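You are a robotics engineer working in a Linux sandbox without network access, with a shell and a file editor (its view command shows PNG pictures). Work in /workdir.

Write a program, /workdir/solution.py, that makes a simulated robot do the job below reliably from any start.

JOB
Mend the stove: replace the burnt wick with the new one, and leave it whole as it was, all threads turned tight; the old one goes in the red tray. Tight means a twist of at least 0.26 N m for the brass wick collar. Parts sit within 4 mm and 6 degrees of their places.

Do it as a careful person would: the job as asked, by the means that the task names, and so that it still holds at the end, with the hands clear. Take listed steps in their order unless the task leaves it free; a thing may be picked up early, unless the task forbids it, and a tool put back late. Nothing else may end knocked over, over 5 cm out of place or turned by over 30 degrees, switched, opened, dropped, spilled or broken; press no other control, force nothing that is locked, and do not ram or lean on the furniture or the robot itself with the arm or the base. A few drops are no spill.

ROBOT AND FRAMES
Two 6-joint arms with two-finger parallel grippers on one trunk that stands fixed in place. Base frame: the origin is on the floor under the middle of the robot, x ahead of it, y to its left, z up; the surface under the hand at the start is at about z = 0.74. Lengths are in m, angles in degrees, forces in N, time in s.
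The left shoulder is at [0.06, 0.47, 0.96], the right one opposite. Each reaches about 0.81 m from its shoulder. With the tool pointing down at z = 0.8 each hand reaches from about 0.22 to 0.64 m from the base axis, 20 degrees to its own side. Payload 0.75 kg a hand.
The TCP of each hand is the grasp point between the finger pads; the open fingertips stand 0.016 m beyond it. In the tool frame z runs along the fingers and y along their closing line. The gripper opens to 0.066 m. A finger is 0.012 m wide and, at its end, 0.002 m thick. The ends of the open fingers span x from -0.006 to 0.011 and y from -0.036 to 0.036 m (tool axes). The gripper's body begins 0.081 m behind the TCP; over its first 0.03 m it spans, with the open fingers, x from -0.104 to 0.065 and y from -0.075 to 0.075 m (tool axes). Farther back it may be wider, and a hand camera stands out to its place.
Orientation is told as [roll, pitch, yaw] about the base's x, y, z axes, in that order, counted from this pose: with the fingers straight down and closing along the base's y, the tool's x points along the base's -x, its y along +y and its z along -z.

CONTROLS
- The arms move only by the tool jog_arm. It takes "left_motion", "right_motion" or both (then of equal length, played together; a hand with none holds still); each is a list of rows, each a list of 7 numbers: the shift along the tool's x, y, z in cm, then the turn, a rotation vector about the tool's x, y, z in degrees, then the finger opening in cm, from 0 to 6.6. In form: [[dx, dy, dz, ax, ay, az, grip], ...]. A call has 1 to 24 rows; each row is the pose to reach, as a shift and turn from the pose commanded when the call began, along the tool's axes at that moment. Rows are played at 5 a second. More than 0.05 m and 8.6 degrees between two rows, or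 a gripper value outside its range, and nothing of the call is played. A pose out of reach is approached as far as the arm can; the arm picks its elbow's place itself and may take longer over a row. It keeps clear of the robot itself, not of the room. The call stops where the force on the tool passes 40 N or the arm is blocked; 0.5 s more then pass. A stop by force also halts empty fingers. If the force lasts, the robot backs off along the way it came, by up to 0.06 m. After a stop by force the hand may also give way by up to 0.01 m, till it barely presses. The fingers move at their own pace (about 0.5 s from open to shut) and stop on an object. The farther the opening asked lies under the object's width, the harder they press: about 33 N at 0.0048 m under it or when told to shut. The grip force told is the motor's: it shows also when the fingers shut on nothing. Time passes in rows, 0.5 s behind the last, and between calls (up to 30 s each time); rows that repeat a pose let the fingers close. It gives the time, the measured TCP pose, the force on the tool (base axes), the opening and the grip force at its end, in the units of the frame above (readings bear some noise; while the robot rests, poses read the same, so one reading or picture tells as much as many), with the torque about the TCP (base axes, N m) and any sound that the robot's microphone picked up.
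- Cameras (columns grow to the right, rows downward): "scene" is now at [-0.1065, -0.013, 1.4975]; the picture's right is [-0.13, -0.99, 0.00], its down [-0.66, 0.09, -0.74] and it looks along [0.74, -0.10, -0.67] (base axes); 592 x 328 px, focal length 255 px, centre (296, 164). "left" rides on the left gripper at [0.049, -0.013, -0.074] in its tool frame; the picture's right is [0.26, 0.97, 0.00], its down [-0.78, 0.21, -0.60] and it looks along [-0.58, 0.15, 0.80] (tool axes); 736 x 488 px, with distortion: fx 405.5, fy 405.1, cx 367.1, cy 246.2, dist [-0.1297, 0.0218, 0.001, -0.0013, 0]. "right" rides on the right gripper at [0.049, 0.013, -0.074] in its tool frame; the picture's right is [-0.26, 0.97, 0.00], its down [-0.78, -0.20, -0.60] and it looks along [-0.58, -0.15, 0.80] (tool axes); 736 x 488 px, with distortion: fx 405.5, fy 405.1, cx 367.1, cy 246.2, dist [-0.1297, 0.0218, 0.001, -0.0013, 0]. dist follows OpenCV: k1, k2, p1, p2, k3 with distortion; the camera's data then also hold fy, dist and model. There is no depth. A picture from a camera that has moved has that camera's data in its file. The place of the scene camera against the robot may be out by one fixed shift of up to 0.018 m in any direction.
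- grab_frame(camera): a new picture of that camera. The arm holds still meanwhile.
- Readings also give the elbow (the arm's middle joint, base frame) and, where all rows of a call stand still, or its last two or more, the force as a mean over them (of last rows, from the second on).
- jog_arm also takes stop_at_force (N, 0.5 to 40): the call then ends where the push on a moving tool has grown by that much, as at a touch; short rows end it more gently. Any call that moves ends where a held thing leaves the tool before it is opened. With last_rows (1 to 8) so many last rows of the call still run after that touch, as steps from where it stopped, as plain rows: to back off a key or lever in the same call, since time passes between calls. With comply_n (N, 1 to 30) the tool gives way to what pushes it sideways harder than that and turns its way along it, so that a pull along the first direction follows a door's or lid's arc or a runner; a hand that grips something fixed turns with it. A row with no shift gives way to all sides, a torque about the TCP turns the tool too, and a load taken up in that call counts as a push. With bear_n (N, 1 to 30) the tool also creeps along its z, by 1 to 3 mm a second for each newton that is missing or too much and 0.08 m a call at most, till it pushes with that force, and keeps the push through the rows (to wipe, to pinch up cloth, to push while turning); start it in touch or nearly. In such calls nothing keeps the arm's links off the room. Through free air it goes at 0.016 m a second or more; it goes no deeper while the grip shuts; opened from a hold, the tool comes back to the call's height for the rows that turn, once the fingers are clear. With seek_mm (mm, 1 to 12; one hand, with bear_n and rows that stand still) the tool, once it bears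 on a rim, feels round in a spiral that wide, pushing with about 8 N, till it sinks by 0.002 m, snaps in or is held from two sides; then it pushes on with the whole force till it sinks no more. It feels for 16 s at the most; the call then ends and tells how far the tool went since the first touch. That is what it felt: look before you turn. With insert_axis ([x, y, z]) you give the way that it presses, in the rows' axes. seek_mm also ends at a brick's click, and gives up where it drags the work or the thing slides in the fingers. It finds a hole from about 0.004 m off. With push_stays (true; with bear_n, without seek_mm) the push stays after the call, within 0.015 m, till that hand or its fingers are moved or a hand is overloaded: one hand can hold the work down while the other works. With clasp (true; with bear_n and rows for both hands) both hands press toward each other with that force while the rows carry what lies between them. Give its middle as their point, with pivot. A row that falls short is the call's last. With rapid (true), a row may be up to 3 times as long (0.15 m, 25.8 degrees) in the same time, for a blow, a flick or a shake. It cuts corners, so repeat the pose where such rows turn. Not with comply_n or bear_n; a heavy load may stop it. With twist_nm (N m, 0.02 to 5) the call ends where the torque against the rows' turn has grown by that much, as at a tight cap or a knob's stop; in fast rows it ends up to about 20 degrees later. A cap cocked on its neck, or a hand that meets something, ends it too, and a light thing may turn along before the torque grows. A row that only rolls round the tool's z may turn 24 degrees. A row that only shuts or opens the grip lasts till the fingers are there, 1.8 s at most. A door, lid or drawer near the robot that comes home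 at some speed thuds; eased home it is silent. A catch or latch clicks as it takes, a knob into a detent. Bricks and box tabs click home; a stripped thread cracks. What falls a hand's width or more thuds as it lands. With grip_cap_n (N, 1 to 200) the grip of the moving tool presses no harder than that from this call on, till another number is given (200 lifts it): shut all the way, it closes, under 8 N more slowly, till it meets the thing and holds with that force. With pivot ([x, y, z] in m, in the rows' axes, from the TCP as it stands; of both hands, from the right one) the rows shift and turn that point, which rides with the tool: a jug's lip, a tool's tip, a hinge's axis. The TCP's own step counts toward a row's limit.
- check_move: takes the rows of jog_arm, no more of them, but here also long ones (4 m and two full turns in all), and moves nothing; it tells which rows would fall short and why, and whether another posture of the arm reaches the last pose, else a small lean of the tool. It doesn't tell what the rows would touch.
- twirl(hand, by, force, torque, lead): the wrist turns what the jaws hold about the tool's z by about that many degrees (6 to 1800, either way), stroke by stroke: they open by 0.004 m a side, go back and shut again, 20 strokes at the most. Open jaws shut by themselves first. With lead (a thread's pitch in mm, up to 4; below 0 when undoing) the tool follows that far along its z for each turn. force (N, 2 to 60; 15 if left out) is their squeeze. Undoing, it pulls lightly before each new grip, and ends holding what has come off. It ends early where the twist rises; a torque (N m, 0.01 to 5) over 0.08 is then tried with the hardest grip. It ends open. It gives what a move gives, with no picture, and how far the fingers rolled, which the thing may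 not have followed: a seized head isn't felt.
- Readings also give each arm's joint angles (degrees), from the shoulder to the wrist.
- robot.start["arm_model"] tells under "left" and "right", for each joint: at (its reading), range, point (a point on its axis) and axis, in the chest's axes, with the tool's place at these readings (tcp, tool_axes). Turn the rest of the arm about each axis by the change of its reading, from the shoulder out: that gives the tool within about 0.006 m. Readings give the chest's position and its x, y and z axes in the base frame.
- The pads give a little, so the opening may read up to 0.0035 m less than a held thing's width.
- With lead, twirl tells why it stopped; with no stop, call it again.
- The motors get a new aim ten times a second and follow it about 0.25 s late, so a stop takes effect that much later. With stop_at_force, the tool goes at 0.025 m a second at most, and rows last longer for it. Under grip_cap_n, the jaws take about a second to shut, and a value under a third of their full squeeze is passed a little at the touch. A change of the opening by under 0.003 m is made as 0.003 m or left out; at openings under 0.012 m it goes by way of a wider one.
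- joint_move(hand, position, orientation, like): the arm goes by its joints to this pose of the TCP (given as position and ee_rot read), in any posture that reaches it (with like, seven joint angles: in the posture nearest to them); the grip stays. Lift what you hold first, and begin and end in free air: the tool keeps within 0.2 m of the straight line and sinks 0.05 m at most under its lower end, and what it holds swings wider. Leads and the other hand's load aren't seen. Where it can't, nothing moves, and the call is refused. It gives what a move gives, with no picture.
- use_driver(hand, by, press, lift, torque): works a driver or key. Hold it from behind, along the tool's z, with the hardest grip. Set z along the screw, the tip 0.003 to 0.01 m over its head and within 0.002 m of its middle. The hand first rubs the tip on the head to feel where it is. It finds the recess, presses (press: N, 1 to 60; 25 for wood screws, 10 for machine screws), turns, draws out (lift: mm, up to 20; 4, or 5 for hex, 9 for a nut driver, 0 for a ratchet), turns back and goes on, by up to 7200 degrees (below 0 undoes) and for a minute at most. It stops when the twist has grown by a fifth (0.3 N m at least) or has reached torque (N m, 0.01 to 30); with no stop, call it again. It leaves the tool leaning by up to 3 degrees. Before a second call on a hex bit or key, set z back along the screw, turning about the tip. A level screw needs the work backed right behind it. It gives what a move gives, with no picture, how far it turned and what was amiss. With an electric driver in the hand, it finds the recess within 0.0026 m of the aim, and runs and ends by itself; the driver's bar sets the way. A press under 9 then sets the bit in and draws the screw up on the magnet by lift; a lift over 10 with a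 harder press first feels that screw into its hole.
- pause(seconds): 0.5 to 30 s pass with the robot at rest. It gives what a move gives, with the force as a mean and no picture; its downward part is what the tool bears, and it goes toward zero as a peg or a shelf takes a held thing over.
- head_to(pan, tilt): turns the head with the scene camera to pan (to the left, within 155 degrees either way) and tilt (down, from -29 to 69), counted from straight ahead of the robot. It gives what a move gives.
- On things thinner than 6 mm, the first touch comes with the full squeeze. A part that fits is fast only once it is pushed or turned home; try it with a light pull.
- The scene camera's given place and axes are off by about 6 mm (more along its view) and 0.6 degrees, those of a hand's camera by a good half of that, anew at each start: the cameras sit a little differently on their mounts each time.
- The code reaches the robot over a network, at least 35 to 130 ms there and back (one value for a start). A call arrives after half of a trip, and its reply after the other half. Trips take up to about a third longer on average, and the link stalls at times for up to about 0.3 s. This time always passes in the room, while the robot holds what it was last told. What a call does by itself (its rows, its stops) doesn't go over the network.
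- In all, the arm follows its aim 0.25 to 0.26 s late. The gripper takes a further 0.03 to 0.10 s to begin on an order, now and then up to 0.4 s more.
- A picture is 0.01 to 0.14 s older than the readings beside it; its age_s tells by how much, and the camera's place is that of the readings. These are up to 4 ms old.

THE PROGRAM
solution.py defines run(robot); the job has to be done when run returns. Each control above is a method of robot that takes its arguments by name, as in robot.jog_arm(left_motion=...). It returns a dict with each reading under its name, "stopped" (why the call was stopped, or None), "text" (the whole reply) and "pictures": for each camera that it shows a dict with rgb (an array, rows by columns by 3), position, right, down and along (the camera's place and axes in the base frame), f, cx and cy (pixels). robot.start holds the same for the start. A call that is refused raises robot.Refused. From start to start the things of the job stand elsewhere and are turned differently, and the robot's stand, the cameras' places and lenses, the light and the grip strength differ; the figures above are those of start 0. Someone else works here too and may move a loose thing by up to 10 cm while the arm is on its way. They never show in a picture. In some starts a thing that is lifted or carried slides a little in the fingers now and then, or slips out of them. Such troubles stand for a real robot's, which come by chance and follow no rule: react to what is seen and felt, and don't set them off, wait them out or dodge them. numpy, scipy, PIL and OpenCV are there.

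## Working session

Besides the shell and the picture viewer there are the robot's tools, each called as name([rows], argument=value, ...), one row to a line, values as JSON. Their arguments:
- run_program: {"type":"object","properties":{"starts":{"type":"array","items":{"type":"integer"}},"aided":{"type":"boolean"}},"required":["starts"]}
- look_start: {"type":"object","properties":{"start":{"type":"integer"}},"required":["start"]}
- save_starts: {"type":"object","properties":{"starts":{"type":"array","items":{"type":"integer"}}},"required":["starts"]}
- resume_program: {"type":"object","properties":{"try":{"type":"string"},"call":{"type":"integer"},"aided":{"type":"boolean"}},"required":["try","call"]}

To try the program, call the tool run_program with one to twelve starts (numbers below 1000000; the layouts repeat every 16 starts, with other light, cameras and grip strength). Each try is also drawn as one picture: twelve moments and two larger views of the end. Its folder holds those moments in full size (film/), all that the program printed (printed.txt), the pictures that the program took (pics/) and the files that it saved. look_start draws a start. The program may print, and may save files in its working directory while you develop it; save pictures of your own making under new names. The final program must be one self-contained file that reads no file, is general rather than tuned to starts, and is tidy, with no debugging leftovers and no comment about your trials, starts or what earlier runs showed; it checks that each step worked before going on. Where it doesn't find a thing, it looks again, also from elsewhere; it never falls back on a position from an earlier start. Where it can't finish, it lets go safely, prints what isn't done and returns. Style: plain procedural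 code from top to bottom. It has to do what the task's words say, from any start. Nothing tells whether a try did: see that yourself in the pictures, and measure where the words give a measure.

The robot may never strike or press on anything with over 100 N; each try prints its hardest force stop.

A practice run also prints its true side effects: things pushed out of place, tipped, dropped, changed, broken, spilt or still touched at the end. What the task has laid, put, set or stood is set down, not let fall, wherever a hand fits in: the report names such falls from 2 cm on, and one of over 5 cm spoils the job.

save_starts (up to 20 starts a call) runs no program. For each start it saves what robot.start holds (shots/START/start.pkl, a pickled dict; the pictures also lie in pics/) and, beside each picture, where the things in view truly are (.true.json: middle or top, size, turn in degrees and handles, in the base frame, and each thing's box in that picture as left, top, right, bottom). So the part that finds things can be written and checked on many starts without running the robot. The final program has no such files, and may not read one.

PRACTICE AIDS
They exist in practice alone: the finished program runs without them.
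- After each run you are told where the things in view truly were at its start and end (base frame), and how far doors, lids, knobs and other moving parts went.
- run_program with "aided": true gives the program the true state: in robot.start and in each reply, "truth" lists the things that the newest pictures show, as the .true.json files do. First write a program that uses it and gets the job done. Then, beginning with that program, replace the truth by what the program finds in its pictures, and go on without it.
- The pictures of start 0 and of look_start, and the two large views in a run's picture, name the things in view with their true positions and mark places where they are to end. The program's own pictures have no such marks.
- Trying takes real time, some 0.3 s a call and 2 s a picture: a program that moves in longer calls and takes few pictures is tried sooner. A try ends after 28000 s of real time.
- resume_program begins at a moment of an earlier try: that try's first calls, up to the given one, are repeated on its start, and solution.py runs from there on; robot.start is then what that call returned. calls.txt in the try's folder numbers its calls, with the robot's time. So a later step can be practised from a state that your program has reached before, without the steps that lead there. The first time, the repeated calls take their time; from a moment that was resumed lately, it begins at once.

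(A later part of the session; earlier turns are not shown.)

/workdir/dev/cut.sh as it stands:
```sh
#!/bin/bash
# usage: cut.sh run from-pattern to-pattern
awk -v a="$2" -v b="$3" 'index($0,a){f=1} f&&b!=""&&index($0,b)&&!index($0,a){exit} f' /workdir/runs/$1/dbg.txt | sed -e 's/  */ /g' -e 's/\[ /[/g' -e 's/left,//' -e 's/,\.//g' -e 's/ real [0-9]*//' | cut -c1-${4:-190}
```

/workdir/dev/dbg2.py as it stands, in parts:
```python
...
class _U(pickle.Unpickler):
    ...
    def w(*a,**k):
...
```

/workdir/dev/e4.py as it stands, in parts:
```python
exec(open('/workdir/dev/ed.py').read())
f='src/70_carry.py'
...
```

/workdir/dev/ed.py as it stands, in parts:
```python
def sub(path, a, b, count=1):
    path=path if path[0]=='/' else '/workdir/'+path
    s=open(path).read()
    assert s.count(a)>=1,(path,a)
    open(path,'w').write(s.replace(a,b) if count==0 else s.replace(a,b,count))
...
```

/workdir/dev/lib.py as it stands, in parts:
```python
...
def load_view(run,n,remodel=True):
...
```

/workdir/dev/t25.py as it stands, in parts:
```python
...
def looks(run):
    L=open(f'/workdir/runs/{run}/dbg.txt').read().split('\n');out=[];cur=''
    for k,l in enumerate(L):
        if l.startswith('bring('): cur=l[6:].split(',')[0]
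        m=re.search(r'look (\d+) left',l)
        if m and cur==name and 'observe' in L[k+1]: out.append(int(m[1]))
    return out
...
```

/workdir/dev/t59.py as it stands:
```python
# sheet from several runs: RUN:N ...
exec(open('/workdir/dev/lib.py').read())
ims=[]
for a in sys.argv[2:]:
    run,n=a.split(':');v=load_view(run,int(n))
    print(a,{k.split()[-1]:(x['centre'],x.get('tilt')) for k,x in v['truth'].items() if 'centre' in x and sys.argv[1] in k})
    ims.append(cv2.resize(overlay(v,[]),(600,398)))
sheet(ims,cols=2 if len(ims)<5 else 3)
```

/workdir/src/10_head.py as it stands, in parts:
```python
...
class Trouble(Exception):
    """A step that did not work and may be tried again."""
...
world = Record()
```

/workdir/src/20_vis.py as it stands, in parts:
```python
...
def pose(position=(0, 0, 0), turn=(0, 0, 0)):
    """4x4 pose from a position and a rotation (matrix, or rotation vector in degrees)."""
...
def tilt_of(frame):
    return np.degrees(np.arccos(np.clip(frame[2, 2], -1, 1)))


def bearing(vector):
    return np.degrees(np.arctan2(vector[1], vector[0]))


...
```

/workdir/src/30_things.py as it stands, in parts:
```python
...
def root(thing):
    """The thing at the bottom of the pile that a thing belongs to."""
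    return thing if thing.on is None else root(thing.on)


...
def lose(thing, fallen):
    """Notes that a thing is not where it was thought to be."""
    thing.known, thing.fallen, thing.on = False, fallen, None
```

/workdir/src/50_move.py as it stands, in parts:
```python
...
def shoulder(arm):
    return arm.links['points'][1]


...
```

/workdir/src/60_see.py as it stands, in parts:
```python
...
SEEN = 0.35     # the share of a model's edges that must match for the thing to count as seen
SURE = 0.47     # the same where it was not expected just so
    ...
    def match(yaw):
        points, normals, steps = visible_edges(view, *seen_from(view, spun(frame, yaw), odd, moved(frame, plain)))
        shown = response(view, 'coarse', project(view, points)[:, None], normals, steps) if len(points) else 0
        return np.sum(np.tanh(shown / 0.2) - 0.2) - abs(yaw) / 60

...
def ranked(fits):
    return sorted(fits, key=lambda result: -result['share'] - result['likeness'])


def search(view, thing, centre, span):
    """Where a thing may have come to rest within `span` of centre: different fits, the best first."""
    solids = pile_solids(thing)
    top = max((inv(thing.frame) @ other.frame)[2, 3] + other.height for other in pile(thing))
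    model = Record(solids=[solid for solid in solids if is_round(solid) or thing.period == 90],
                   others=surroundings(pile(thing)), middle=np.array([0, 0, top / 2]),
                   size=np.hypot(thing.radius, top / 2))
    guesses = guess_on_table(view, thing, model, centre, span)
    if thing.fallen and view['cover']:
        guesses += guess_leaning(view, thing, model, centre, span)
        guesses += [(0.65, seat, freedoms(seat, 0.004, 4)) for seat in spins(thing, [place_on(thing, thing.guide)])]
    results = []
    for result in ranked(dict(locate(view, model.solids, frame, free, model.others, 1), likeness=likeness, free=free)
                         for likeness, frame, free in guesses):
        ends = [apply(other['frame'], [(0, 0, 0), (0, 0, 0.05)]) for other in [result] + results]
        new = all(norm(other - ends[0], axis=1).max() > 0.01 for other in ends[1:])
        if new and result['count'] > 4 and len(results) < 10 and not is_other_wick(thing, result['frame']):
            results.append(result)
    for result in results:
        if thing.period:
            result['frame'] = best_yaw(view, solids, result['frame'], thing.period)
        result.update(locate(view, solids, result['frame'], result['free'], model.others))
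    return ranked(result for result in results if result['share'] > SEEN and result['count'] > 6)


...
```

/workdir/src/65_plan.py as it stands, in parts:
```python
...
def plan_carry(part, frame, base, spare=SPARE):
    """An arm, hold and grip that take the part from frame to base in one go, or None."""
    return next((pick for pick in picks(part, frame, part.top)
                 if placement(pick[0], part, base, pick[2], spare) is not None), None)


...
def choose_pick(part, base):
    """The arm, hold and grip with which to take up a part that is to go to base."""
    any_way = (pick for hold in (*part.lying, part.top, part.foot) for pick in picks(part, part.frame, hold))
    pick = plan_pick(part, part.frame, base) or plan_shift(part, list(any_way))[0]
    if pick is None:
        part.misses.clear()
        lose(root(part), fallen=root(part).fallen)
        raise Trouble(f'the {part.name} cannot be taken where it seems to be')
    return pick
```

```bash
cd /workdir; bash dev/cut.sh 035_start41 'try_to_bring(burnt wick' '' 230 | head -70; grep -n 'search(.,red tray\|solve_calibration\|search(.,tank' runs/035_start41/dbg.txt | cut -c1-260
```

```text
try_to_bring(burnt wick,red tray,30.0) [call 162 t 356]
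 choose_pick(burnt wick,red tray) -> left top lean 38 world lean 38 q [29. 30. 96. -1. 18. 3.] cpu 38
 pick_up(burnt wick,hold) [call 162 t 356]
 travel(.) -> calls 1 p=[532.8 211.8 890.5] err=[0. -0.6 0.1] 0.2deg F=[-0.7, -1.8, -1.0] Tz=0.02 gap=58.0 q6=3.3
 look 32 left call 164
 observe(.,tank) -> True sh 0.64 n 186 moved [-2. -0.9 0.9] [-0.3 -0.2 -0. ] at [550.6 200.6 740.5] tilt 0.4 yaw -89.9 truth d=[12. -0. -27.] tilt 0 yaw -90.0
 observe(.,burnt wick,{'least': 0.27}) -> True sh 0.83 n 125 moved [0.2 -0.1 -0.4] [0.2 0.4 -0. ] at [550.3 200.9 815.1] tilt 0.3 yaw -89.9 truth d=[1. 1. 0.] tilt 0 yaw -90.0
 come_in(.) [call 164 t 360]
 move(.) -> calls 1 p=[535.9 208.8 880.3] err=[0.5 -0.7 0.1] 0.3deg F=[0.7, 0.0, 0.1] Tz=-0.03 gap=58.0 q6=2.7
 settle(0.002) -> calls 0 p=[535.9 208.8 880.3] err=[0.5 -0.7 0.1] 0.3deg F=[0.7, 0.0, 0.1] Tz=-0.03 gap=58.0 q6=2.7
 move(.) -> calls 1 p=[552.1 199.3 854.4] err=[-0.4 -0.6 -0.6] 0.2deg F=[-0.5, 0.4, -0.8] Tz=0.03 gap=58.0 q6=3.6
 settle(0.0012,{'gains': [0.8]}) -> calls 0 p=[552.1 199.3 854.4] err=[-0.4 -0.6 -0.6] 0.2deg F=[-0.5, 0.4, -0.8] Tz=0.03 gap=58.0 q6=3.6
 settle(0.0012,{'gains': (0.5, 0.35, 0.25, 0.25, 0.25)}) -> calls 0 p=[552.1 199.3 854.4] err=[-0.4 -0.6 -0.6] 0.2deg F=[-0.5, 0.4, -0.8] Tz=0.03 gap=58.0 q6=3.6
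 set_fingers(0.0,20.0) -> calls 1 p=[553.4 198.8 855.4] err=[0.8 -1.2 0.5] 0.5deg F=[1.1, -1.0, -0.2] Tz=-0.03 gap=38.1 q6=3.8
 lift_off(left) [call 167 t 367]
 move(.,{'step': 0.007}) -> calls 1 p=[553.1 199.7 916. ] err=[0.6 -0.3 -3.1] 0.1deg F=[1.4, -0.1, -0.5] Tz=0.02 gap=38.1 q6=2.6
 settle(0.004) -> calls 0 p=[553.1 199.7 916. ] err=[0.6 -0.3 -3.1] 0.1deg F=[1.4, -0.1, -0.5] Tz=0.02 gap=38.1 q6=2.6
 set_down(red tray) [call 168 t 371]
 travel(.) -> calls 1 p=[550. 35.3 852.5] err=[-0.6 0.2 0.1] 0.3deg F=[-1.5, 1.3, -1.0] Tz=-0.01 gap=38.1 q6=1.8
 look 33 left call 170
 observe_held(.,left) -> True at [547.9 37.8 812.5] tilt 0.8 last sh 0.83 n 137 moved [-0.3 -0.5 0.3] [0. -0.5 0.2] at [547.9 37.8 812.5] tilt 0.8 yaw -103.5 truth d=[1. 1. 1.] tilt 1 yaw -102.0
 observe(.,red tray) -> False sh 0.16 n 6 moved [-1.1 2.3 -0.2] [-0. 0. 0.2] at [576. 13. 741.1] tilt 0.0 yaw -108.3 truth d=[-5. -2. 1.] tilt 0 yaw 88.0
 search(.,red tray,0.12) -> ['sh 0.38 li 0.37 n 23 [660. 119. 736.] tilt 1 yaw -4']
 note_found(red tray) -> fallen False on None truth d=[79. 104. -4.] tilt 0 yaw 88.0
 !! set_down(red tray) the red tray is not where it was
 put_aside(left) [call 170 t 375]
 set_down(.) [call 170 t 375]
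 travel(.) -> calls 1 p=[321. 86.7 798.6] err=[0.4 -0.4 -1. ] 0.3deg F=[0.3, -2.1, -0.1] Tz=0.01 gap=38.1 q6=-108.9
 look 34 left call 172
 observe_held(.,left) -> True at [320.6 90.2 758.5] tilt 0.2 last sh 0.82 n 132 moved [0. 0.1 -0.1] [-0.1 0. -0. ] at [320.6 90.2 758.5] tilt 0.2 yaw -141.7 truth d=[2. 3. -2.] tilt 0 yaw -140.0
 lower(.,0.0) [call 172 t 410]
 move(.) -> calls 1 p=[321.6 85.6 784.6] err=[1. -1.4 -1.1] 0.2deg F=[1.2, -0.4, -0.3] Tz=0.06 gap=38.1 q6=-115.0
 settle(0.002) -> calls 0 p=[321.6 85.6 784.6] err=[1. -1.4 -1.1] 0.2deg F=[1.2, -0.4, -0.3] Tz=0.06 gap=38.1 q6=-115.0
 move(.,{'step': 0.004}) -> calls 1 p=[322.1 84.2 779.2] err=[1.5 -2.8 3.5] 0.5deg F=[0.6, -0.2, 0.9] Tz=0.0 gap=38.1 q6=-118.4
 lower(.,0.0) -> True
 let_go(left) [call 174 t 414]
 press(0.0) -> calls 1 p=[322.5 84.3 778.9] err=[0.5 0.1 -0.3] 0.3deg F=[0.2, 0.9, -1.3] Tz=-0.03 gap=38.1 q6=-118.6
 set_fingers(5.8) -> calls 1 p=[322. 83.1 779.8] err=[-0.1 -1.1 0.6] 0.3deg F=[-0.5, 0.8, 0.0] Tz=0.06 gap=58.0 q6=-118.8
 move(.) -> calls 1 p=[317.8 108.2 811.4] err=[0.1 -0.9 -1.1] 0.5deg F=[-0.9, -0.5, -0.2] Tz=0.01 gap=58.0 q6=-111.8
 look 35 left call 178
 observe(.,burnt wick,{'least': 0.27}) -> True sh 0.82 n 106 moved [2.3 -2.7 -1.3] [0.8 0.1 0. ] at [322.3 88.2 738.3] tilt 0.8 yaw -141.5 truth d=[1. 3. -2.] tilt 0 yaw -140.0
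 !! choose_pick(burnt wick,red tray) the burnt wick cannot be taken where it seems to be
 find(burnt wick) [call 178 t 419]
 inspect(burnt wick,0.16,0.32) [call 178 t 419]
 travel(.) -> calls 1 p=[210.7 175.6 938.7] err=[-0.3 0.6 -2.5] 0.5deg F=[0.2, 1.0, -0.7] Tz=-0.01 gap=66.1 q6=9.6
 look 36 left call 180
 search(.,burnt wick,0.16) -> ['sh 0.85 li 0.77 n 53 [323. 87. 737.] tilt 0 yaw -0']
 note_found(burnt wick) -> fallen False on None truth d=[2. 2. -3.] tilt 0 yaw -140.0
 inspect(burnt wick,0.16,0.32) -> True
 !! choose_pick(burnt wick,red tray) the burnt wick cannot be taken where it seems to be
 find(burnt wick) [call 180 t 454]
 inspect(burnt wick,0.16,0.32) [call 180 t 454]
 travel(.) -> calls 1 p=[211.1 174.1 938.3] err=[-0.4 0.3 -2.9] 0.5deg F=[0.7, -0.4, -0.4] Tz=-0.06 gap=66.1 q6=9.6
 look 37 left call 182
 search(.,burnt wick,0.16) -> ['sh 0.80 li 0.76 n 50 [322. 88. 739.] tilt 1 yaw -0']
 note_found(burnt wick) -> fallen False on None truth d=[1. 2. -1.] tilt 0 yaw -140.0
 inspect(burnt wick,0.16,0.32) -> True
 !! choose_pick(burnt wick,red tray) the burnt wick cannot be taken where it seems to be
 find(burnt wick) [call 182 t 486]
 inspect(burnt wick,0.16,0.32) [call 182 t 486]
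 travel(.) -> calls 1 p=[211.8 174.3 940.2] err=[1.1 -0.4 -1. ] 0.3deg F=[1.2, -2.6, 0.5] Tz=-0.02 gap=66.1 q6=9.7
 look 38 left call 184
 search(.,burnt wick,0.16) -> ['sh 0.85 li 0.78 n 53 [323. 87. 736.] tilt 0 yaw 0']
 note_found(burnt wick) -> fallen False on None truth d=[2. 2. -4.] tilt 0 yaw -140.0
 inspect(burnt wick,0.16,0.32) -> True
 !! choose_pick(burnt wick,red tray) the burnt wick cannot be taken where it seems to be
 find(burnt wick) [call 184 t 518]
 inspect(burnt wick,0.16,0.32) [call 184 t 518]
 travel(.) -> calls 1 p=[210.6 175. 939. ] err=[-1.2 1.3 -2.2] 0.4deg F=[-1.5, 1.1, -0.5] Tz=0.05 gap=66.1 q6=9.8
 look 39 left call 186
5:  search(.,tank,.,0.75) -> ['sh 0.69 li 0.54 n 121 [565. 205. 739.] tilt 0 yaw 0']
6:  search(.,red tray,.,0.75) -> ['sh 0.39 li 0.72 n 7 [590.  17. 741.] tilt 0 yaw -18', 'sh 0.48 li 0.56 n 9 [580.  13. 741.] tilt 0 yaw -15']
14:solve_calibration(left,.,.,0.0) -> miss 0.08 off [ 0.   -0.01 -0.01 -0.01 -0.47  0.06] shift [-1.2  1.2  0.7] stove [550.8 208.  739.4] [0.  0.  2.6] mount [-0.   0.  -0.1] [-0. -0. -0.]
18:solve_calibration(left,.,.,0.0) -> miss 0.27 off [-0.   -0.08 -0.09  0.47 -0.73 -2.77] shift [-1.2  3.   0. ] stove [552.3 201.1 739.4] [0.  0.  0.1] mount [-0.  -0.  -0.5] [-0.  0.  0.]
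22:solve_calibration(left,.,.,0.0) -> miss 0.28 off [ 0.   -0.22 -0.04  0.44 -0.63 -2.69] shift [-0.9  2.5 -1.1] stove [552.1 201.2 739.5] [0.  0.  0.2] mount [ 0.  -0.  -0.7] [-0. -0.  0.]
26:solve_calibration(left,.,.,0.0) -> miss 0.32 off [ 0.   -0.23 -0.03  0.42 -0.63 -2.67] shift [-1.1  2.3 -1.4] stove [552.  201.  739.6] [0.  0.  0.2] mount [ 0.  -0.  -0.8] [-0.1 -0.   0. ]
30:solve_calibration(left,.,.,0.0) -> miss 0.37 off [ 0.   -0.24 -0.07  0.46 -0.64 -2.66] shift [-1.3  2.4 -1.8] stove [551.6 200.8 739.6] [0.  0.  0.2] mount [-0.  -0.1 -1. ] [-0.  -0.   0.1]
320:    search(.,red tray,.,0.12) -> ['sh 0.38 li 0.37 n 23 [660. 119. 736.] tilt 1 yaw -4']
```

```bash
cd /workdir; export OMP_NUM_THREADS=1 OPENBLAS_NUM_THREADS=1; cat > dev/t74.py <<'EOF'
# tray yaw from the head camera, with and without best_yaw
exec(open('/workdir/dev/lib.py').read())
runs=sorted(glob.glob('/workdir/runs/02[345]_*')+glob.glob('/workdir/runs/035_*'))[int(sys.argv[1])::2]
by=best_yaw
for run in runs:
    run=run.split('/')[-1];line=run
    v=load_view(run,1);y=v['truth']['stove scrap']['yaw']
    for f in (by,lambda view,solids,frame,period:frame):
        best_yaw=f;R=search(v,world.tray,np.array(v['truth']['stove scrap']['top'][:2]),0.1)
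        line+=f" | {(bearing(R[0]['frame'][:,0])-y+45)%90-45:5.1f} sh {R[0]['share']:.2f} n {R[0]['count']:.0f}" if R else ' | none'
    print(line,flush=True)
EOF
(python dev/t74.py 0 > /tmp/s0.txt 2>&1 & python dev/t74.py 1 > /tmp/s1.txt 2>&1; wait); cat /tmp/s0.txt /tmp/s1.txt; python dev/t59.py scrap 035_start41:33 035_start41:1
```

```text
023_start10 |   2.2 sh 0.74 n 16 |  -0.5 sh 0.82 n 16
023_start12 |  -3.3 sh 0.77 n 18 |   0.3 sh 0.82 n 18
023_start14 |   1.7 sh 0.90 n 22 |   0.9 sh 0.91 n 22
023_start4 |   6.0 sh 0.65 n 12 |  -0.2 sh 0.77 n 12
023_start6 |   5.1 sh 0.77 n 14 |  -1.5 sh 0.83 n 16
023_start8 |   3.0 sh 0.80 n 16 |  -1.0 sh 0.80 n 15
024_start16 |  -0.1 sh 0.75 n 13 |  -0.1 sh 0.75 n 13
024_start18 |  22.0 sh 0.35 n 7 |  -3.5 sh 0.84 n 13
024_start20 |   5.3 sh 0.67 n 10 |  -2.3 sh 0.78 n 12
024_start22 |   3.1 sh 0.76 n 14 |  -0.9 sh 0.78 n 15
024_start24 |   2.4 sh 0.78 n 14 |   2.4 sh 0.78 n 14
024_start26 |   3.7 sh 0.75 n 13 |  -0.2 sh 0.81 n 15
025_start28 |   0.6 sh 0.77 n 16 |  -0.6 sh 0.78 n 16
025_start30 |   1.6 sh 0.88 n 18 |   0.1 sh 0.92 n 18
025_start32 |   0.3 sh 0.77 n 15 |   0.3 sh 0.77 n 15
025_start34 |   0.0 sh 0.92 n 18 |  -0.8 sh 0.90 n 18
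025_start36 |   5.6 sh 0.78 n 14 |  -0.6 sh 0.84 n 13
025_start38 |   7.3 sh 0.68 n 14 |  -1.8 sh 0.76 n 15
035_start40 |   3.8 sh 0.72 n 13 |  -4.7 sh 0.71 n 13
023_start11 |   3.7 sh 0.83 n 14 |   3.7 sh 0.83 n 14
023_start13 |  -8.3 sh 0.54 n 12 |   1.4 sh 0.76 n 15
023_start15 |   1.1 sh 0.81 n 17 |  -0.8 sh 0.83 n 17
023_start5 |  -1.4 sh 0.77 n 16 |  -3.9 sh 0.75 n 16
023_start7 |   4.5 sh 0.75 n 13 |   1.1 sh 0.79 n 13
023_start9 |  -7.9 sh 0.80 n 14 |  -0.1 sh 0.85 n 13
024_start17 |   2.0 sh 0.79 n 21 |   1.4 sh 0.81 n 21
024_start19 |   6.2 sh 0.74 n 13 |  -3.4 sh 0.83 n 13
024_start21 |  -0.8 sh 0.85 n 17 |  -0.8 sh 0.85 n 17
024_start23 |   4.4 sh 0.68 n 15 |   0.2 sh 0.74 n 16
024_start25 |   2.3 sh 0.70 n 11 |   1.1 sh 0.71 n 11
024_start27 |   1.5 sh 0.51 n 10 |   3.7 sh 0.52 n 10
025_start29 |  -7.6 sh 0.72 n 11 |   0.4 sh 0.86 n 13
025_start31 |   1.4 sh 0.78 n 19 |  -0.4 sh 0.78 n 18
025_start33 |   1.0 sh 0.83 n 22 |   0.4 sh 0.85 n 22
025_start35 |  -9.2 sh 0.69 n 12 |  -3.5 sh 0.78 n 12
025_start37 |   0.5 sh 0.84 n 15 |  -2.1 sh 0.82 n 14
025_start39 |   3.0 sh 0.80 n 16 |   0.3 sh 0.81 n 16
035_start41 | -16.1 sh 0.37 n 7 |  -0.3 sh 0.76 n 11
035_start41:33 {}
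035_start41:1 {}
```

View /workdir/pics/m.png

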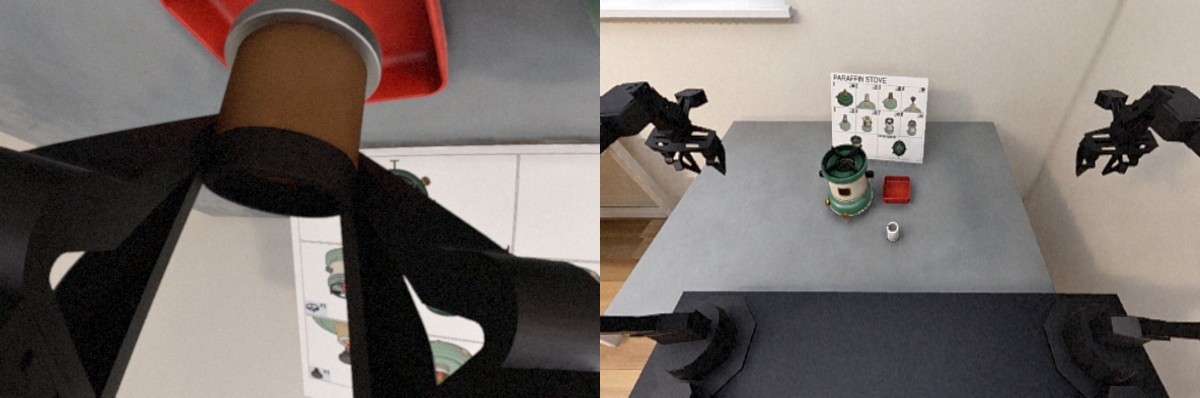

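```bash
cd /workdir; grep -h -A1 'search(' runs/02[3-9]*/dbg.txt runs/03*/dbg.txt | grep -B1 'note_found.*fallen False' | sed -e 's/  */ /g' | cut -c1-170 | grep -v '^--' | paste - - | awk -F'\t' '{split($1,a,"["); print substr($1,1,95), "|", substr($2,index($2,"truth"),32)}'
```

```text
 search(.,chimney,.,0.16) -> ['sh 0.76 li 0.53 n 145 [423. 682. 739.] tilt 0 yaw 62'] | truth d=[ 3. 1. -1.] tilt 0 yaw 
 search(.,chimney,.,0.16) -> ['sh 0.74 li 0.67 n 166 [399. 768. 740.] tilt 0 yaw 73'] | truth d=[-2. -2. -0.] tilt 0 yaw
 search(.,wick collar,.,0.16) -> ['sh 0.79 li 0.64 n 90 [475. 425. 738.] tilt 0 yaw 0'] | truth d=[ 3. 4. -1.] tilt 0 yaw 
 search(.,top plate,.,0.16) -> ['sh 0.85 li 0.74 n 147 [703. 690. 740.] tilt 1 yaw 0'] | truth d=[4. 1. 0.] tilt 0 yaw -3
 search(.,chimney,.,0.16) -> ['sh 0.74 li 0.74 n 170 [399. 637. 741.] tilt 0 yaw 65'] | truth d=[ 3. -0. 1.] tilt 0 yaw 
 search(.,chimney,.,0.16) -> ['sh 0.89 li 0.59 n 141 [395. 793. 739.] tilt 1 yaw 67'] | truth d=[ 5. 5. -2.] tilt 0 yaw 
 search(.,tank,.,0.16) -> ['sh 0.71 li 0.68 n 275 [546. 204. 740.] tilt 0 yaw 7'] | truth d=[ 12. 4. -27.] tilt 0 ya
 search(.,red tray,.,0.12) -> ['sh 0.68 li 0.30 n 44 [ 576. -266. 743.] tilt 0 yaw 54'] | truth d=[-3. -1. 3.] tilt 0 yaw 
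 search(.,red tray,.,0.12) -> ['sh 0.38 li 0.37 n 23 [660. 119. 736.] tilt 1 yaw -4'] | truth d=[ 79. 104. -4.] tilt 0 y
 search(.,burnt wick,.,0.16) -> ['sh 0.85 li 0.77 n 53 [323. 87. 737.] tilt 0 yaw -0'] | truth d=[ 2. 2. -3.] tilt 0 yaw 
 search(.,burnt wick,.,0.16) -> ['sh 0.80 li 0.76 n 50 [322. 88. 739.] tilt 1 yaw -0'] | truth d=[ 1. 2. -1.] tilt 0 yaw 
 search(.,burnt wick,.,0.16) -> ['sh 0.85 li 0.78 n 53 [323. 87. 736.] tilt 0 yaw 0'] | truth d=[ 2. 2. -4.] tilt 0 yaw 
 search(.,burnt wick,.,0.16) -> ['sh 0.87 li 0.77 n 54 [324. 87. 736.] tilt 0 yaw 0'] | truth d=[ 3. 1. -4.] tilt 0 yaw 
 search(.,burnt wick,.,0.16) -> ['sh 0.85 li 0.78 n 53 [323. 87. 736.] tilt 0 yaw 0'] | truth d=[ 2. 1. -4.] tilt 0 yaw 
 search(.,burnt wick,.,0.16) -> ['sh 0.85 li 0.77 n 53 [323. 87. 738.] tilt 1 yaw -0'] | truth d=[ 2. 2. -2.] tilt 0 yaw 
 search(.,burnt wick,.,0.16) -> ['sh 0.88 li 0.77 n 55 [323. 87. 736.] tilt 1 yaw 0'] | truth d=[ 3. 1. -4.] tilt 0 yaw 
 search(.,burnt wick,.,0.16) -> ['sh 0.85 li 0.78 n 53 [323. 87. 736.] tilt 0 yaw -0'] | truth d=[ 2. 2. -4.] tilt 0 yaw 
 search(.,burnt wick,.,0.16) -> ['sh 0.85 li 0.78 n 53 [323. 87. 737.] tilt 0 yaw -0'] | truth d=[ 2. 2. -3.] tilt 0 yaw 
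 search(.,burnt wick,.,0.16) -> ['sh 0.86 li 0.78 n 53 [323. 87. 736.] tilt 1 yaw 0'] | truth d=[ 3. 1. -4.] tilt 0 yaw 
 search(.,burnt wick,.,0.16) -> ['sh 0.86 li 0.78 n 54 [323. 87. 737.] tilt 1 yaw -0'] | truth d=[ 2. 2. -3.] tilt 0 yaw 
 search(.,burnt wick,.,0.16) -> ['sh 0.85 li 0.77 n 53 [323. 87. 737.] tilt 0 yaw -0'] | truth d=[ 2. 2. -3.] tilt 0 yaw 
 search(.,burnt wick,.,0.16) -> ['sh 0.89 li 0.78 n 55 [324. 86. 736.] tilt 1 yaw 0'] | truth d=[ 3. 1. -4.] tilt 0 yaw 
```

```bash
cd /workdir; export OMP_NUM_THREADS=1 OPENBLAS_NUM_THREADS=1; cat > /tmp/e.py <<'EOF'
exec(open('/workdir/dev/ed.py').read())
S='/workdir/src/60_see.py';P='/workdir/src/65_plan.py'
sub(S,"        if thing.period:\n            result['frame'] = best_yaw","        if thing.period and any(map(is_round, solids)):\n            result['frame'] = best_yaw")
sub(S,"    return ranked(result for result in results if result['share'] > SEEN and result['count'] > 6)",
"    least = SURE + 0.05 if view['cover'] and not thing.fallen else SEEN\n    return ranked(result for result in results if result['share'] > least and result['count'] > 6)")
sub(P,"""        lose(root(part), fallen=root(part).fallen)
        raise Trouble(f'the {part.name} cannot be taken where it seems to be')""","""        for thing in (root(part), root(base)):
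            lose(thing, thing.fallen)
        raise Trouble(f'the {part.name} cannot be taken from where it seems to be to its place')""")
EOF
python /tmp/e.py; cat > dev/t75.py <<'EOF'
# how far may the tray be
exec(open('/workdir/dev/lib.py').read())
v=load_view('035_start41',31);w=world;L=w.arms['left']
for a in w.arms.values(): a.held=None
w.collar.frame=pose((0.363,0.188,0.74));w.collar.on=None
for t in w.things:
    if hasattr(t,'top'): t.misses=[]
for yaw in (0,45):
  for x in (0.58,0.60,0.62,0.64,0.66,0.68):
    w.tray.frame=pose((x,0.015,w.table),(0,0,yaw));t=time.time()
    pick=plan_carry(w.old_wick,w.old_wick.frame,w.tray,0.002);o=f'{x} d {norm((w.tray.frame[:3,3]-shoulder(L))[:2]):.3f} yaw {yaw} direct {pick and (pick[0].name,round(min(tilt_of(pick[2]),180-tilt_of(pick[2]))))}'
    pick=plan_carry(w.old_wick,pose((0.40,0.1,w.table)),w.tray,0.002);o+=f' from table {pick and (pick[0].name,round(min(tilt_of(pick[2]),180-tilt_of(pick[2]))))}'
    print(o,f'{time.time()-t:.0f}s',flush=True)
EOF
python dev/t75.py
```

```text
0.58 d 0.691 yaw 0 direct ('left', 30) from table ('left', 30) 0s
0.6 d 0.706 yaw 0 direct ('left', 38) from table ('left', 38) 0s
0.62 d 0.722 yaw 0 direct ('left', 45) from table ('left', 45) 1s
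0.64 d 0.737 yaw 0 direct ('left', 52) from table None 2s
0.66 d 0.753 yaw 0 direct None from table None 3s
0.68 d 0.769 yaw 0 direct None from table None 2s
0.58 d 0.691 yaw 45 direct ('left', 30) from table ('left', 30) 0s
0.6 d 0.706 yaw 45 direct ('left', 38) from table ('left', 38) 0s
0.62 d 0.722 yaw 45 direct ('left', 45) from table ('left', 45) 1s
0.64 d 0.737 yaw 45 direct ('left', 52) from table None 2s
0.66 d 0.753 yaw 45 direct None from table None 3s
0.68 d 0.769 yaw 45 direct None from table None 2s
```

```bash
cd /workdir; export OMP_NUM_THREADS=1 OPENBLAS_NUM_THREADS=1; cat > dev/t76.py <<'EOF'
import glob,pickle,re,sys,numpy as np
for run in sorted(sum((glob.glob(f'/workdir/runs/{p}_*') for p in sys.argv[1:]),[])):
    marks=[];looks=[]
    for l in open(run+'/dbg.txt'):
        m=re.match(r'\s*look (\d+)',l)
        if m: looks.append(int(m[1]))
        m=re.match(r'\s*(unscrew_collar|try_to_bring\(burnt|run_collar_down|tighten_collar|try_to_bring\(flame spreader,tank|END)',l)
        if m and looks: marks.append((m[1][:9] if m[1][0]!='t' or m[1][1]=='i' else m[1][13:19],looks[-1]))
    def tank(n):
        for k in range(n,0,-1):
            t=pickle.load(open(f'{run}/v/{k:03d}.pkl','rb'))['truth'].get('paraffin stove tank')
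            if t: 
                y=np.radians(t['yaw']+90);return np.array(t['centre'][:2])+[0.0115*np.cos(y),0.0115*np.sin(y)],t['yaw']
        return None
    p0=None;o=run.split('/')[-1]
    for name,n in marks:
        t=tank(n)
        if t is None: continue
        if p0 is None: p0=t[0]
        o+=f' | {name} {t[1]+90:3.0f} {np.linalg.norm(t[0]-p0)*1000:2.0f}'
    print(o)
EOF
python dev/t76.py 023 024 025 035 | cut -c1-200
```

```text
023_start10 | unscrew_c   0  0 | run_colla   0  1 | tighten_c  -2  2 | END  -1  2
023_start11 | unscrew_c   0  0 | run_colla  -1  1 | tighten_c  -5  7 | END  -7  9
023_start12 | unscrew_c   0  0 | END  22 10
023_start13 | unscrew_c   0  0 | run_colla   0  1 | tighten_c  -1  1 | END  -1  2
023_start14 | unscrew_c   0  0 | run_colla  -1  0 | tighten_c  -1  2 | END  -2  2
023_start15 | unscrew_c   0  0 | run_colla   0  1 | tighten_c  -4  3 | END  -4  2
023_start4 | unscrew_c   0  0 | run_colla   0  1 | tighten_c  -4  4 | END  -5  2
023_start5 | unscrew_c   0  0 | run_colla   0  0 | tighten_c  -2  2 | END  -4  4
023_start6 | unscrew_c   0  0 | run_colla  -1  1 | tighten_c  -5  5 | END  -5  6
023_start7 | END   0  0
023_start8 | unscrew_c   0  0 | run_colla   0  0 | tighten_c   0  0 | END  -1  1
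023_start9 | unscrew_c   0  0 | run_colla   0  1 | tighten_c  -2  4 | END  -2  3
024_start16 | unscrew_c   0  0 | burnt   0  1 | run_colla   0  1 | tighten_c   0  1 | flame   -1  1 | END  -1  1
024_start17 | unscrew_c   0  0 | burnt   0  0 | run_colla   0  0 | tighten_c  -5  4 | flame   -5  4 | END  -5  4
024_start18 | unscrew_c   0  0 | burnt   0  1 | run_colla   0  1 | tighten_c  -3  3 | flame   -5  5 | END  -5  5
024_start19 | unscrew_c   0  0 | burnt   0  0 | run_colla   0  1 | tighten_c  -1  1 | flame   -1  1 | END  -1  1
024_start20 | unscrew_c   0  0 | burnt   0  0 | run_colla   0  0 | tighten_c  -2  3 | flame   -4  4 | END  -4  4
024_start21 | unscrew_c   0  0 | burnt  -1  1 | run_colla  -1  1 | tighten_c  -2  0 | flame   -2  0 | END  -2  0
024_start22 | unscrew_c   0  0 | burnt   0  0 | run_colla   0  0 | tighten_c  -5  6 | flame   -5  6 | END  -5  6
024_start23 | unscrew_c   0  0 | burnt  -1  2 | run_colla  -1  2 | tighten_c  -1  2 | flame   -2  3 | END  -2  3
024_start24 | unscrew_c   0  0 | burnt   0  1 | run_colla   0  1 | tighten_c   0  1 | flame    0  1 | END   0  1
024_start25 | unscrew_c   0  0 | burnt   0  0 | run_colla   0  1 | tighten_c  -2  2 | flame   -3  3 | END  -3  3
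024_start26 | unscrew_c   0  0 | burnt   0  0 | run_colla   0  0 | tighten_c  -2  1 | flame   -2  1 | END  -2  1
024_start27 | unscrew_c   0  0 | burnt   0  1 | run_colla   0  1 | tighten_c  -1  0 | flame   -1  1 | END  -1  1
025_start28 | unscrew_c   0  0 | burnt   0  1 | run_colla   0  1 | tighten_c  -1  1 | flame   -1  2 | END  -1  2
025_start29 | unscrew_c   0  0 | burnt  -1  1 | run_colla  -1  1 | tighten_c  -3  1 | flame   -3  1 | END  -3  1
025_start30 | unscrew_c   0  0 | burnt   0  0 | run_colla   0  0 | tighten_c  -2  2 | flame   -2  2 | END  -2  2
025_start31 | unscrew_c   0  0 | burnt  -2  3 | run_colla  -3  4 | tighten_c  -3  3 | flame   -4  3 | END  -4  3
025_start32 | END   0  0
025_start33 | unscrew_c   0  0 | burnt   0  0 | END   0  0
025_start34 | unscrew_c   0  0 | burnt   0  0 | run_colla   0  0 | tighten_c  -1  0 | flame   -1  0 | END  -1  0
025_start35 | unscrew_c   0  0 | burnt   0  0 | END   0  0
025_start36 | unscrew_c   0  0 | burnt   0  0 | run_colla   0  0 | tighten_c  -3  4 | flame   -4  6 | END  -4  6
025_start37 | unscrew_c   0  0 | burnt   0  0 | run_colla   0  0 | tighten_c   0  1 | flame    0  1 | END   0  1
025_start38 | unscrew_c   0  0 | unscrew_c   0  1 | unscrew_c   7  4 | burnt   7  4 | run_colla   7  5 | tighten_c   3  8 | flame    3  9 | END   3  9
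025_start39 | unscrew_c   0  0 | burnt   0  1 | run_colla   0  1 | tighten_c  -1  1 | flame   -1  0 | END  -1  0
035_start40 | unscrew_c   0  0 | burnt   0  0 | run_colla   0  0 | tighten_c  -1  0 | flame   -1  0 | END  -1  0
035_start41 | unscrew_c   0  0 | burnt   0  0 | END   0  0
```

```bash
cd /workdir; for r in 024_start22 024_start24; do bash dev/cut.sh $r 'run_collar_down' 'try_to_bring(flame' 170 | grep -E 'roll|press|collar_height|observe\(.,tank|#|tighten' | sed -e 's/calls [0-9] //' -e 's/truth d=[^]]*] tilt 0//' | awk '/observe/{if(c++%2)next}1' | tail -n 34; echo; done
```

```text
 roll(-320.0,{'step': 14, 'twist_nm': 0.15}) -> p=[547.2 200.3 850.3] err=[-4. -2.8 -2.1] 0.6deg F=[-2.0, -0.3, 3.3] Tz=0.09 gap=46.4 q6=-159.5
 press(0.0) -> p=[547.3 200.3 850. ] err=[0.1 -0. -0.2] 0.0deg F=[2.1, -2.5, 3.4] Tz=0.06 gap=46.4 q6=-159.5
 roll(319.5312) -> p=[547. 200.5 850.7] err=[-0.2 0. 0.5] 0.6deg F=[-5.2, 2.4, -0.9] Tz=-0.07 gap=64.6 q6=159.4
 observe(.,tank) -> True sh 0.38 n 222 moved [-3.2 -2.7 1.8] [-0.3 0. -3.9] at [548.5 199.3 741.1] tilt 0.3 yaw -94.6  yaw -94.0
 collar_height() -> 5.33
 press(5.0) -> p=[549.1 199.3 852. ] err=[0.6 -0.6 1.3] 0.4deg F=[-0.7, 0.1, 2.4] Tz=-0.04 gap=46.7 q6=159.9
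 roll(-320.0,{'step': 14, 'twist_nm': 0.15}) -> p=[549.1 199.5 849.8] err=[0.6 -0.3 -0.8] 0.6deg F=[-0.3, -1.6, 3.7] Tz=0.1 gap=46.7 q6=-159.5
 press(0.0) -> p=[548.9 199.6 849.8] err=[-0.2 0.1 -0.1] 0.0deg F=[4.8, -1.8, 1.1] Tz=0.06 gap=46.7 q6=-159.5
 roll(319.5332) -> p=[549.7 199.1 849.1] err=[0.6 -0.5 -0.7] 0.6deg F=[0.3, -1.5, 0.4] Tz=-0.01 gap=63.7 q6=159.5
 observe(.,tank) -> True sh 0.63 n 370 moved [0.4 0.7 1.6] [0.2 -0.6 0.3] at [549.3 200. 740.9] tilt 0.6 yaw -94.4  yaw -95.0
 collar_height() -> 3.1
 press(5.0) -> p=[548.1 199.8 849. ] err=[0.2 0.2 0.6] 0.1deg F=[2.7, 0.0, 6.0] Tz=-0.01 gap=47.0 q6=160.0
 roll(-320.0,{'step': 7, 'twist_nm': 0.15}) -> p=[548.2 199.9 847.2] err=[0.3 0.4 -1.2] 0.8deg F=[-4.7, 2.5, 0.7] Tz=0.12 gap=47.0 q6=-159.3
 press(0.0) -> p=[548.3 199.8 847.3] err=[0.1 -0.1 0.1] 0.0deg F=[-3.2, 1.3, 0.1] Tz=0.01 gap=47.0 q6=-159.3
 roll(319.2593) -> p=[548.3 199.3 847.9] err=[0.1 -0.7 0.7] 0.8deg F=[-1.3, 0.7, -1.0] Tz=-0.04 gap=64.0 q6=159.2
 observe(.,tank) -> True sh 0.63 n 366 moved [-0.1 -0. 1.5] [-0.4 -0.1 -0.2] at [547.9 198.7 740.8] tilt 0.4 yaw -95.3  yaw -95.0
 collar_height() -> 1.61
 press(5.0) -> p=[548.5 199.2 846.3] err=[0.5 -0.2 -0.6] 0.3deg F=[5.0, -3.5, 6.7] Tz=0.01 gap=47.4 q6=159.8
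 # 273 jog_arm stopped: stopped in row 23 (left hand): the torque grew by the amount asked; the commanded pose is now the measured one {}
 roll(-320.0,{'step': 7, 'twist_nm': 0.15}) -> stopped in row 23 (l p=[547.2 200. 845.6] err=[0. 0. 0.] 0.0deg F=[3.7, -0.7, 1.7] Tz=-0.23 gap=47.4 q6=13.2
tighten_collar(0.1) [call 273 t 566]
 press(0.0) -> p=[547.1 200.1 845.5] err=[-0.1 0.1 -0.1] 0.1deg F=[3.6, -1.3, 2.3] Tz=-0.18 gap=47.4 q6=13.3
 roll(6.7958) -> p=[547.3 200.1 845.3] err=[0.1 0.1 -0.3] 0.3deg F=[-1.0, 1.2, 0.1] Tz=-0.07 gap=64.3 q6=20.3
 observe(.,tank) -> True sh 0.42 n 241 moved [0.7 0. 1.3] [-0.3 -0.2 0.6] at [548.9 198.7 740.6] tilt 0.4 yaw -94.6  yaw -95.0
 press(12.0) -> p=[546.7 200.2 845.2] err=[-0.7 -0. -0.8] 0.1deg F=[1.9, -0.6, 6.7] Tz=0.06 gap=46.7 q6=20.1
 roll(-2.0) -> p=[546.8 200.3 845.3] err=[-0.5 0.2 -0.6] 0.7deg F=[1.0, -1.4, 9.3] Tz=0.26 gap=46.7 q6=18.7
 roll(-2.0) -> p=[546.7 200.3 845.3] err=[-0.6 0.1 -0.7] 1.1deg F=[2.7, -1.3, 10.0] Tz=0.32 gap=46.7 q6=17.2
 roll(-2.0) -> p=[546.9 200.4 845.2] err=[-0.4 0.2 -0.8] 1.2deg F=[3.4, -2.7, 9.6] Tz=0.45 gap=46.7 q6=15.2
 roll(-2.0) -> p=[546.7 200.5 845.2] err=[-0.6 0.4 -0.7] 1.4deg F=[-0.3, -1.1, 8.6] Tz=0.55 gap=47.0 q6=13.4
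 roll(-2.0) -> p=[546.2 200.6 845. ] err=[-1.2 0.4 -1. ] 1.3deg F=[-1.1, 0.7, 7.2] Tz=0.46 gap=47.0 q6=11.3
 roll(2.0) -> p=[546.2 200.6 845. ] err=[-1.2 0.4 -1. ] 0.4deg F=[-1.7, 0.7, 6.9] Tz=-0.23 gap=47.0 q6=11.6
 press(0.0) -> p=[545.9 200.2 844.6] err=[-0.2 -0.4 -0.4] 0.4deg F=[2.2, -1.6, 1.9] Tz=-0.09 gap=47.0 q6=12.1
 observe(.,tank) -> True sh 0.53 n 251 moved [0. 0.1 1.9] [-0.2 -0.1 0. ] at [547.7 199.5 741.2] tilt 0.3 yaw -95.0  yaw -95.0
 collar_height() -> 0.75

 press(12.0) -> p=[550.6 298.2 845.9] err=[0.2 0.8 0.2] 0.2deg F=[-3.5, 1.9, 6.6] Tz=0.01 gap=47.1 q6=20.1
 roll(-2.0) -> p=[550.6 298.4 845.6] err=[0.2 1. -0.1] 0.8deg F=[-4.8, 1.8, 6.6] Tz=0.18 gap=47.1 q6=18.8
 roll(-2.0) -> p=[550.6 298.2 845.8] err=[0.2 0.8 0.1] 0.9deg F=[-4.7, 1.2, 5.7] Tz=0.23 gap=47.1 q6=17.0
 roll(-2.0) -> p=[550.5 298.3 845.5] err=[0.1 0.9 -0.1] 0.8deg F=[-1.8, 0.6, 7.9] Tz=0.34 gap=47.1 q6=14.8
 roll(-2.0) -> p=[550.7 298.2 845.4] err=[0.3 0.7 -0.2] 1.4deg F=[-0.6, 0.5, 8.6] Tz=0.38 gap=47.1 q6=13.5
 roll(-2.0) -> p=[550.6 298.3 845.2] err=[0.2 0.9 -0.4] 1.1deg F=[-1.8, 0.4, 8.0] Tz=0.44 gap=47.1 q6=11.1
 roll(-2.0) -> p=[550.9 298.2 845.1] err=[0.5 0.8 -0.5] 1.2deg F=[-0.3, 0.0, 8.2] Tz=0.43 gap=47.1 q6=9.2
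 roll(-2.0) -> p=[551. 298.1 844.9] err=[0.6 0.7 -0.7] 1.2deg F=[3.1, -0.1, 9.3] Tz=0.36 gap=47.1 q6=7.2
 roll(-2.0) -> p=[551. 298. 844.6] err=[0.6 0.5 -1.1] 1.0deg F=[-0.2, -0.5, 6.8] Tz=0.33 gap=47.1 q6=5.1
 roll(-2.0) -> p=[551.2 298. 844.4] err=[0.8 0.6 -1.3] 0.8deg F=[-0.8, 0.1, 7.0] Tz=0.29 gap=46.9 q6=2.8
 roll(2.0) -> p=[551.1 297.9 844.5] err=[0.7 0.5 -1.1] 1.1deg F=[-2.8, 1.9, 6.4] Tz=-0.43 gap=46.9 q6=3.0
 press(0.0) -> p=[551. 298. 844.7] err=[-0.1 0.2 0.1] 0.2deg F=[-1.1, 0.1, 0.4] Tz=-0.36 gap=46.9 q6=3.2
 roll(52.0248) -> p=[549.9 298.6 844.9] err=[-1.2 0.6 0.4] 0.9deg F=[-1.8, 1.1, 0.4] Tz=-0.05 gap=64.0 q6=55.7
 observe(.,tank) -> True sh 0.38 n 235 moved [0.3 0.8 0.4] [0.7 0.5 0.2] at [550. 299. 740.1] tilt 0.9 yaw -90.4  yaw -90.0
 press(12.0) -> p=[550.7 298. 844. ] err=[-0.2 0.9 -1.7] 0.3deg F=[1.9, -1.7, 10.2] Tz=-0.03 gap=47.1 q6=55.3
 roll(-2.0) -> p=[550.5 297.9 844.3] err=[-0.4 0.8 -1.4] 1.5deg F=[2.0, -1.9, 6.8] Tz=0.46 gap=47.1 q6=54.5
 roll(-2.0) -> p=[550.6 297.9 844.1] err=[-0.3 0.9 -1.6] 1.3deg F=[3.8, -1.1, 6.7] Tz=0.39 gap=47.1 q6=52.3
 roll(-2.0) -> p=[550.5 297.8 843.7] err=[-0.4 0.8 -2. ] 1.2deg F=[0.2, -1.1, 5.1] Tz=0.36 gap=47.1 q6=50.2
 roll(-2.0) -> p=[549.9 297.7 843.7] err=[-0.9 0.7 -2. ] 0.7deg F=[-0.5, 0.1, 6.7] Tz=0.21 gap=46.7 q6=47.7
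 roll(2.0) -> p=[549.5 297.5 843.7] err=[-1.4 0.4 -2. ] 0.9deg F=[-1.7, 1.8, 4.1] Tz=-0.43 gap=46.7 q6=48.2
 press(0.0) -> p=[549.5 297.5 843.7] err=[-0. 0. -0.] 0.1deg F=[-1.0, 0.0, -0.3] Tz=-0.36 gap=46.7 q6=48.3
 roll(-43.2272) -> p=[548. 298.1 843.9] err=[-1.5 0.6 0.2] 1.3deg F=[-0.2, -0.6, 0.3] Tz=0.05 gap=63.7 q6=6.2
 observe(.,tank) -> True sh 0.38 n 223 moved [1.6 0.8 0.2] [0.3 -0.4 0.6] at [552.5 298.3 739.9] tilt 0.6 yaw -90.0  yaw -90.0
 press(12.0) -> p=[550.9 298.6 845.4] err=[-0.5 1. -0.5] 0.1deg F=[1.0, 0.5, 10.2] Tz=-0.03 gap=47.1 q6=5.0
 roll(-2.0) -> p=[551.2 298.5 845.2] err=[-0.3 0.9 -0.7] 1.0deg F=[2.1, -0.6, 9.7] Tz=0.29 gap=47.1 q6=3.9
 roll(-2.0) -> p=[550.7 298.7 844.7] err=[-0.7 1.1 -1.3] 0.4deg F=[-2.8, 0.4, 6.9] Tz=0.17 gap=46.5 q6=1.3
 roll(-2.0) -> p=[550.8 298.9 844.5] err=[-0.7 1.3 -1.4] 1.0deg F=[-2.1, 0.1, 6.5] Tz=0.35 gap=46.5 q6=-0.2
 roll(-2.0) -> p=[550.9 298.4 844.5] err=[-0.5 0.8 -1.5] 1.2deg F=[2.6, 0.0, 7.1] Tz=0.43 gap=46.5 q6=-1.9
 roll(-2.0) -> p=[550.9 298.7 844.1] err=[-0.6 1.1 -1.9] 1.5deg F=[1.5, -0.5, 7.1] Tz=0.49 gap=46.4 q6=-3.7
 roll(-2.0) -> p=[550.5 298.7 844.1] err=[-1. 1.1 -1.9] 1.2deg F=[0.1, -0.1, 6.1] Tz=0.49 gap=46.5 q6=-5.9
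 roll(2.0) -> p=[550.5 298.7 844.1] err=[-1. 1.1 -1.9] 0.8deg F=[1.6, 1.3, 6.1] Tz=-0.25 gap=46.5 q6=-5.9
 press(0.0) -> p=[550.4 298.6 844.3] err=[-0.1 -0. 0.2] 0.1deg F=[2.3, -0.9, -0.8] Tz=-0.3 gap=46.5 q6=-5.8
 observe(.,tank) -> True sh 0.69 n 322 moved [-3.1 0.6 0.6] [0.1 0.7 -1. ] at [548.2 298.5 740.4] tilt 0.7 yaw -91.4  yaw -90.0
 collar_height() -> -0.22
```

```bash
cd /workdir; cat src/*.py > solution.py; python dev/lint.py solution.py; awk 'length>120' solution.py; cp solution.py dev/final_036.py
```

```text
unused top ['run']
attrs never read set()
```

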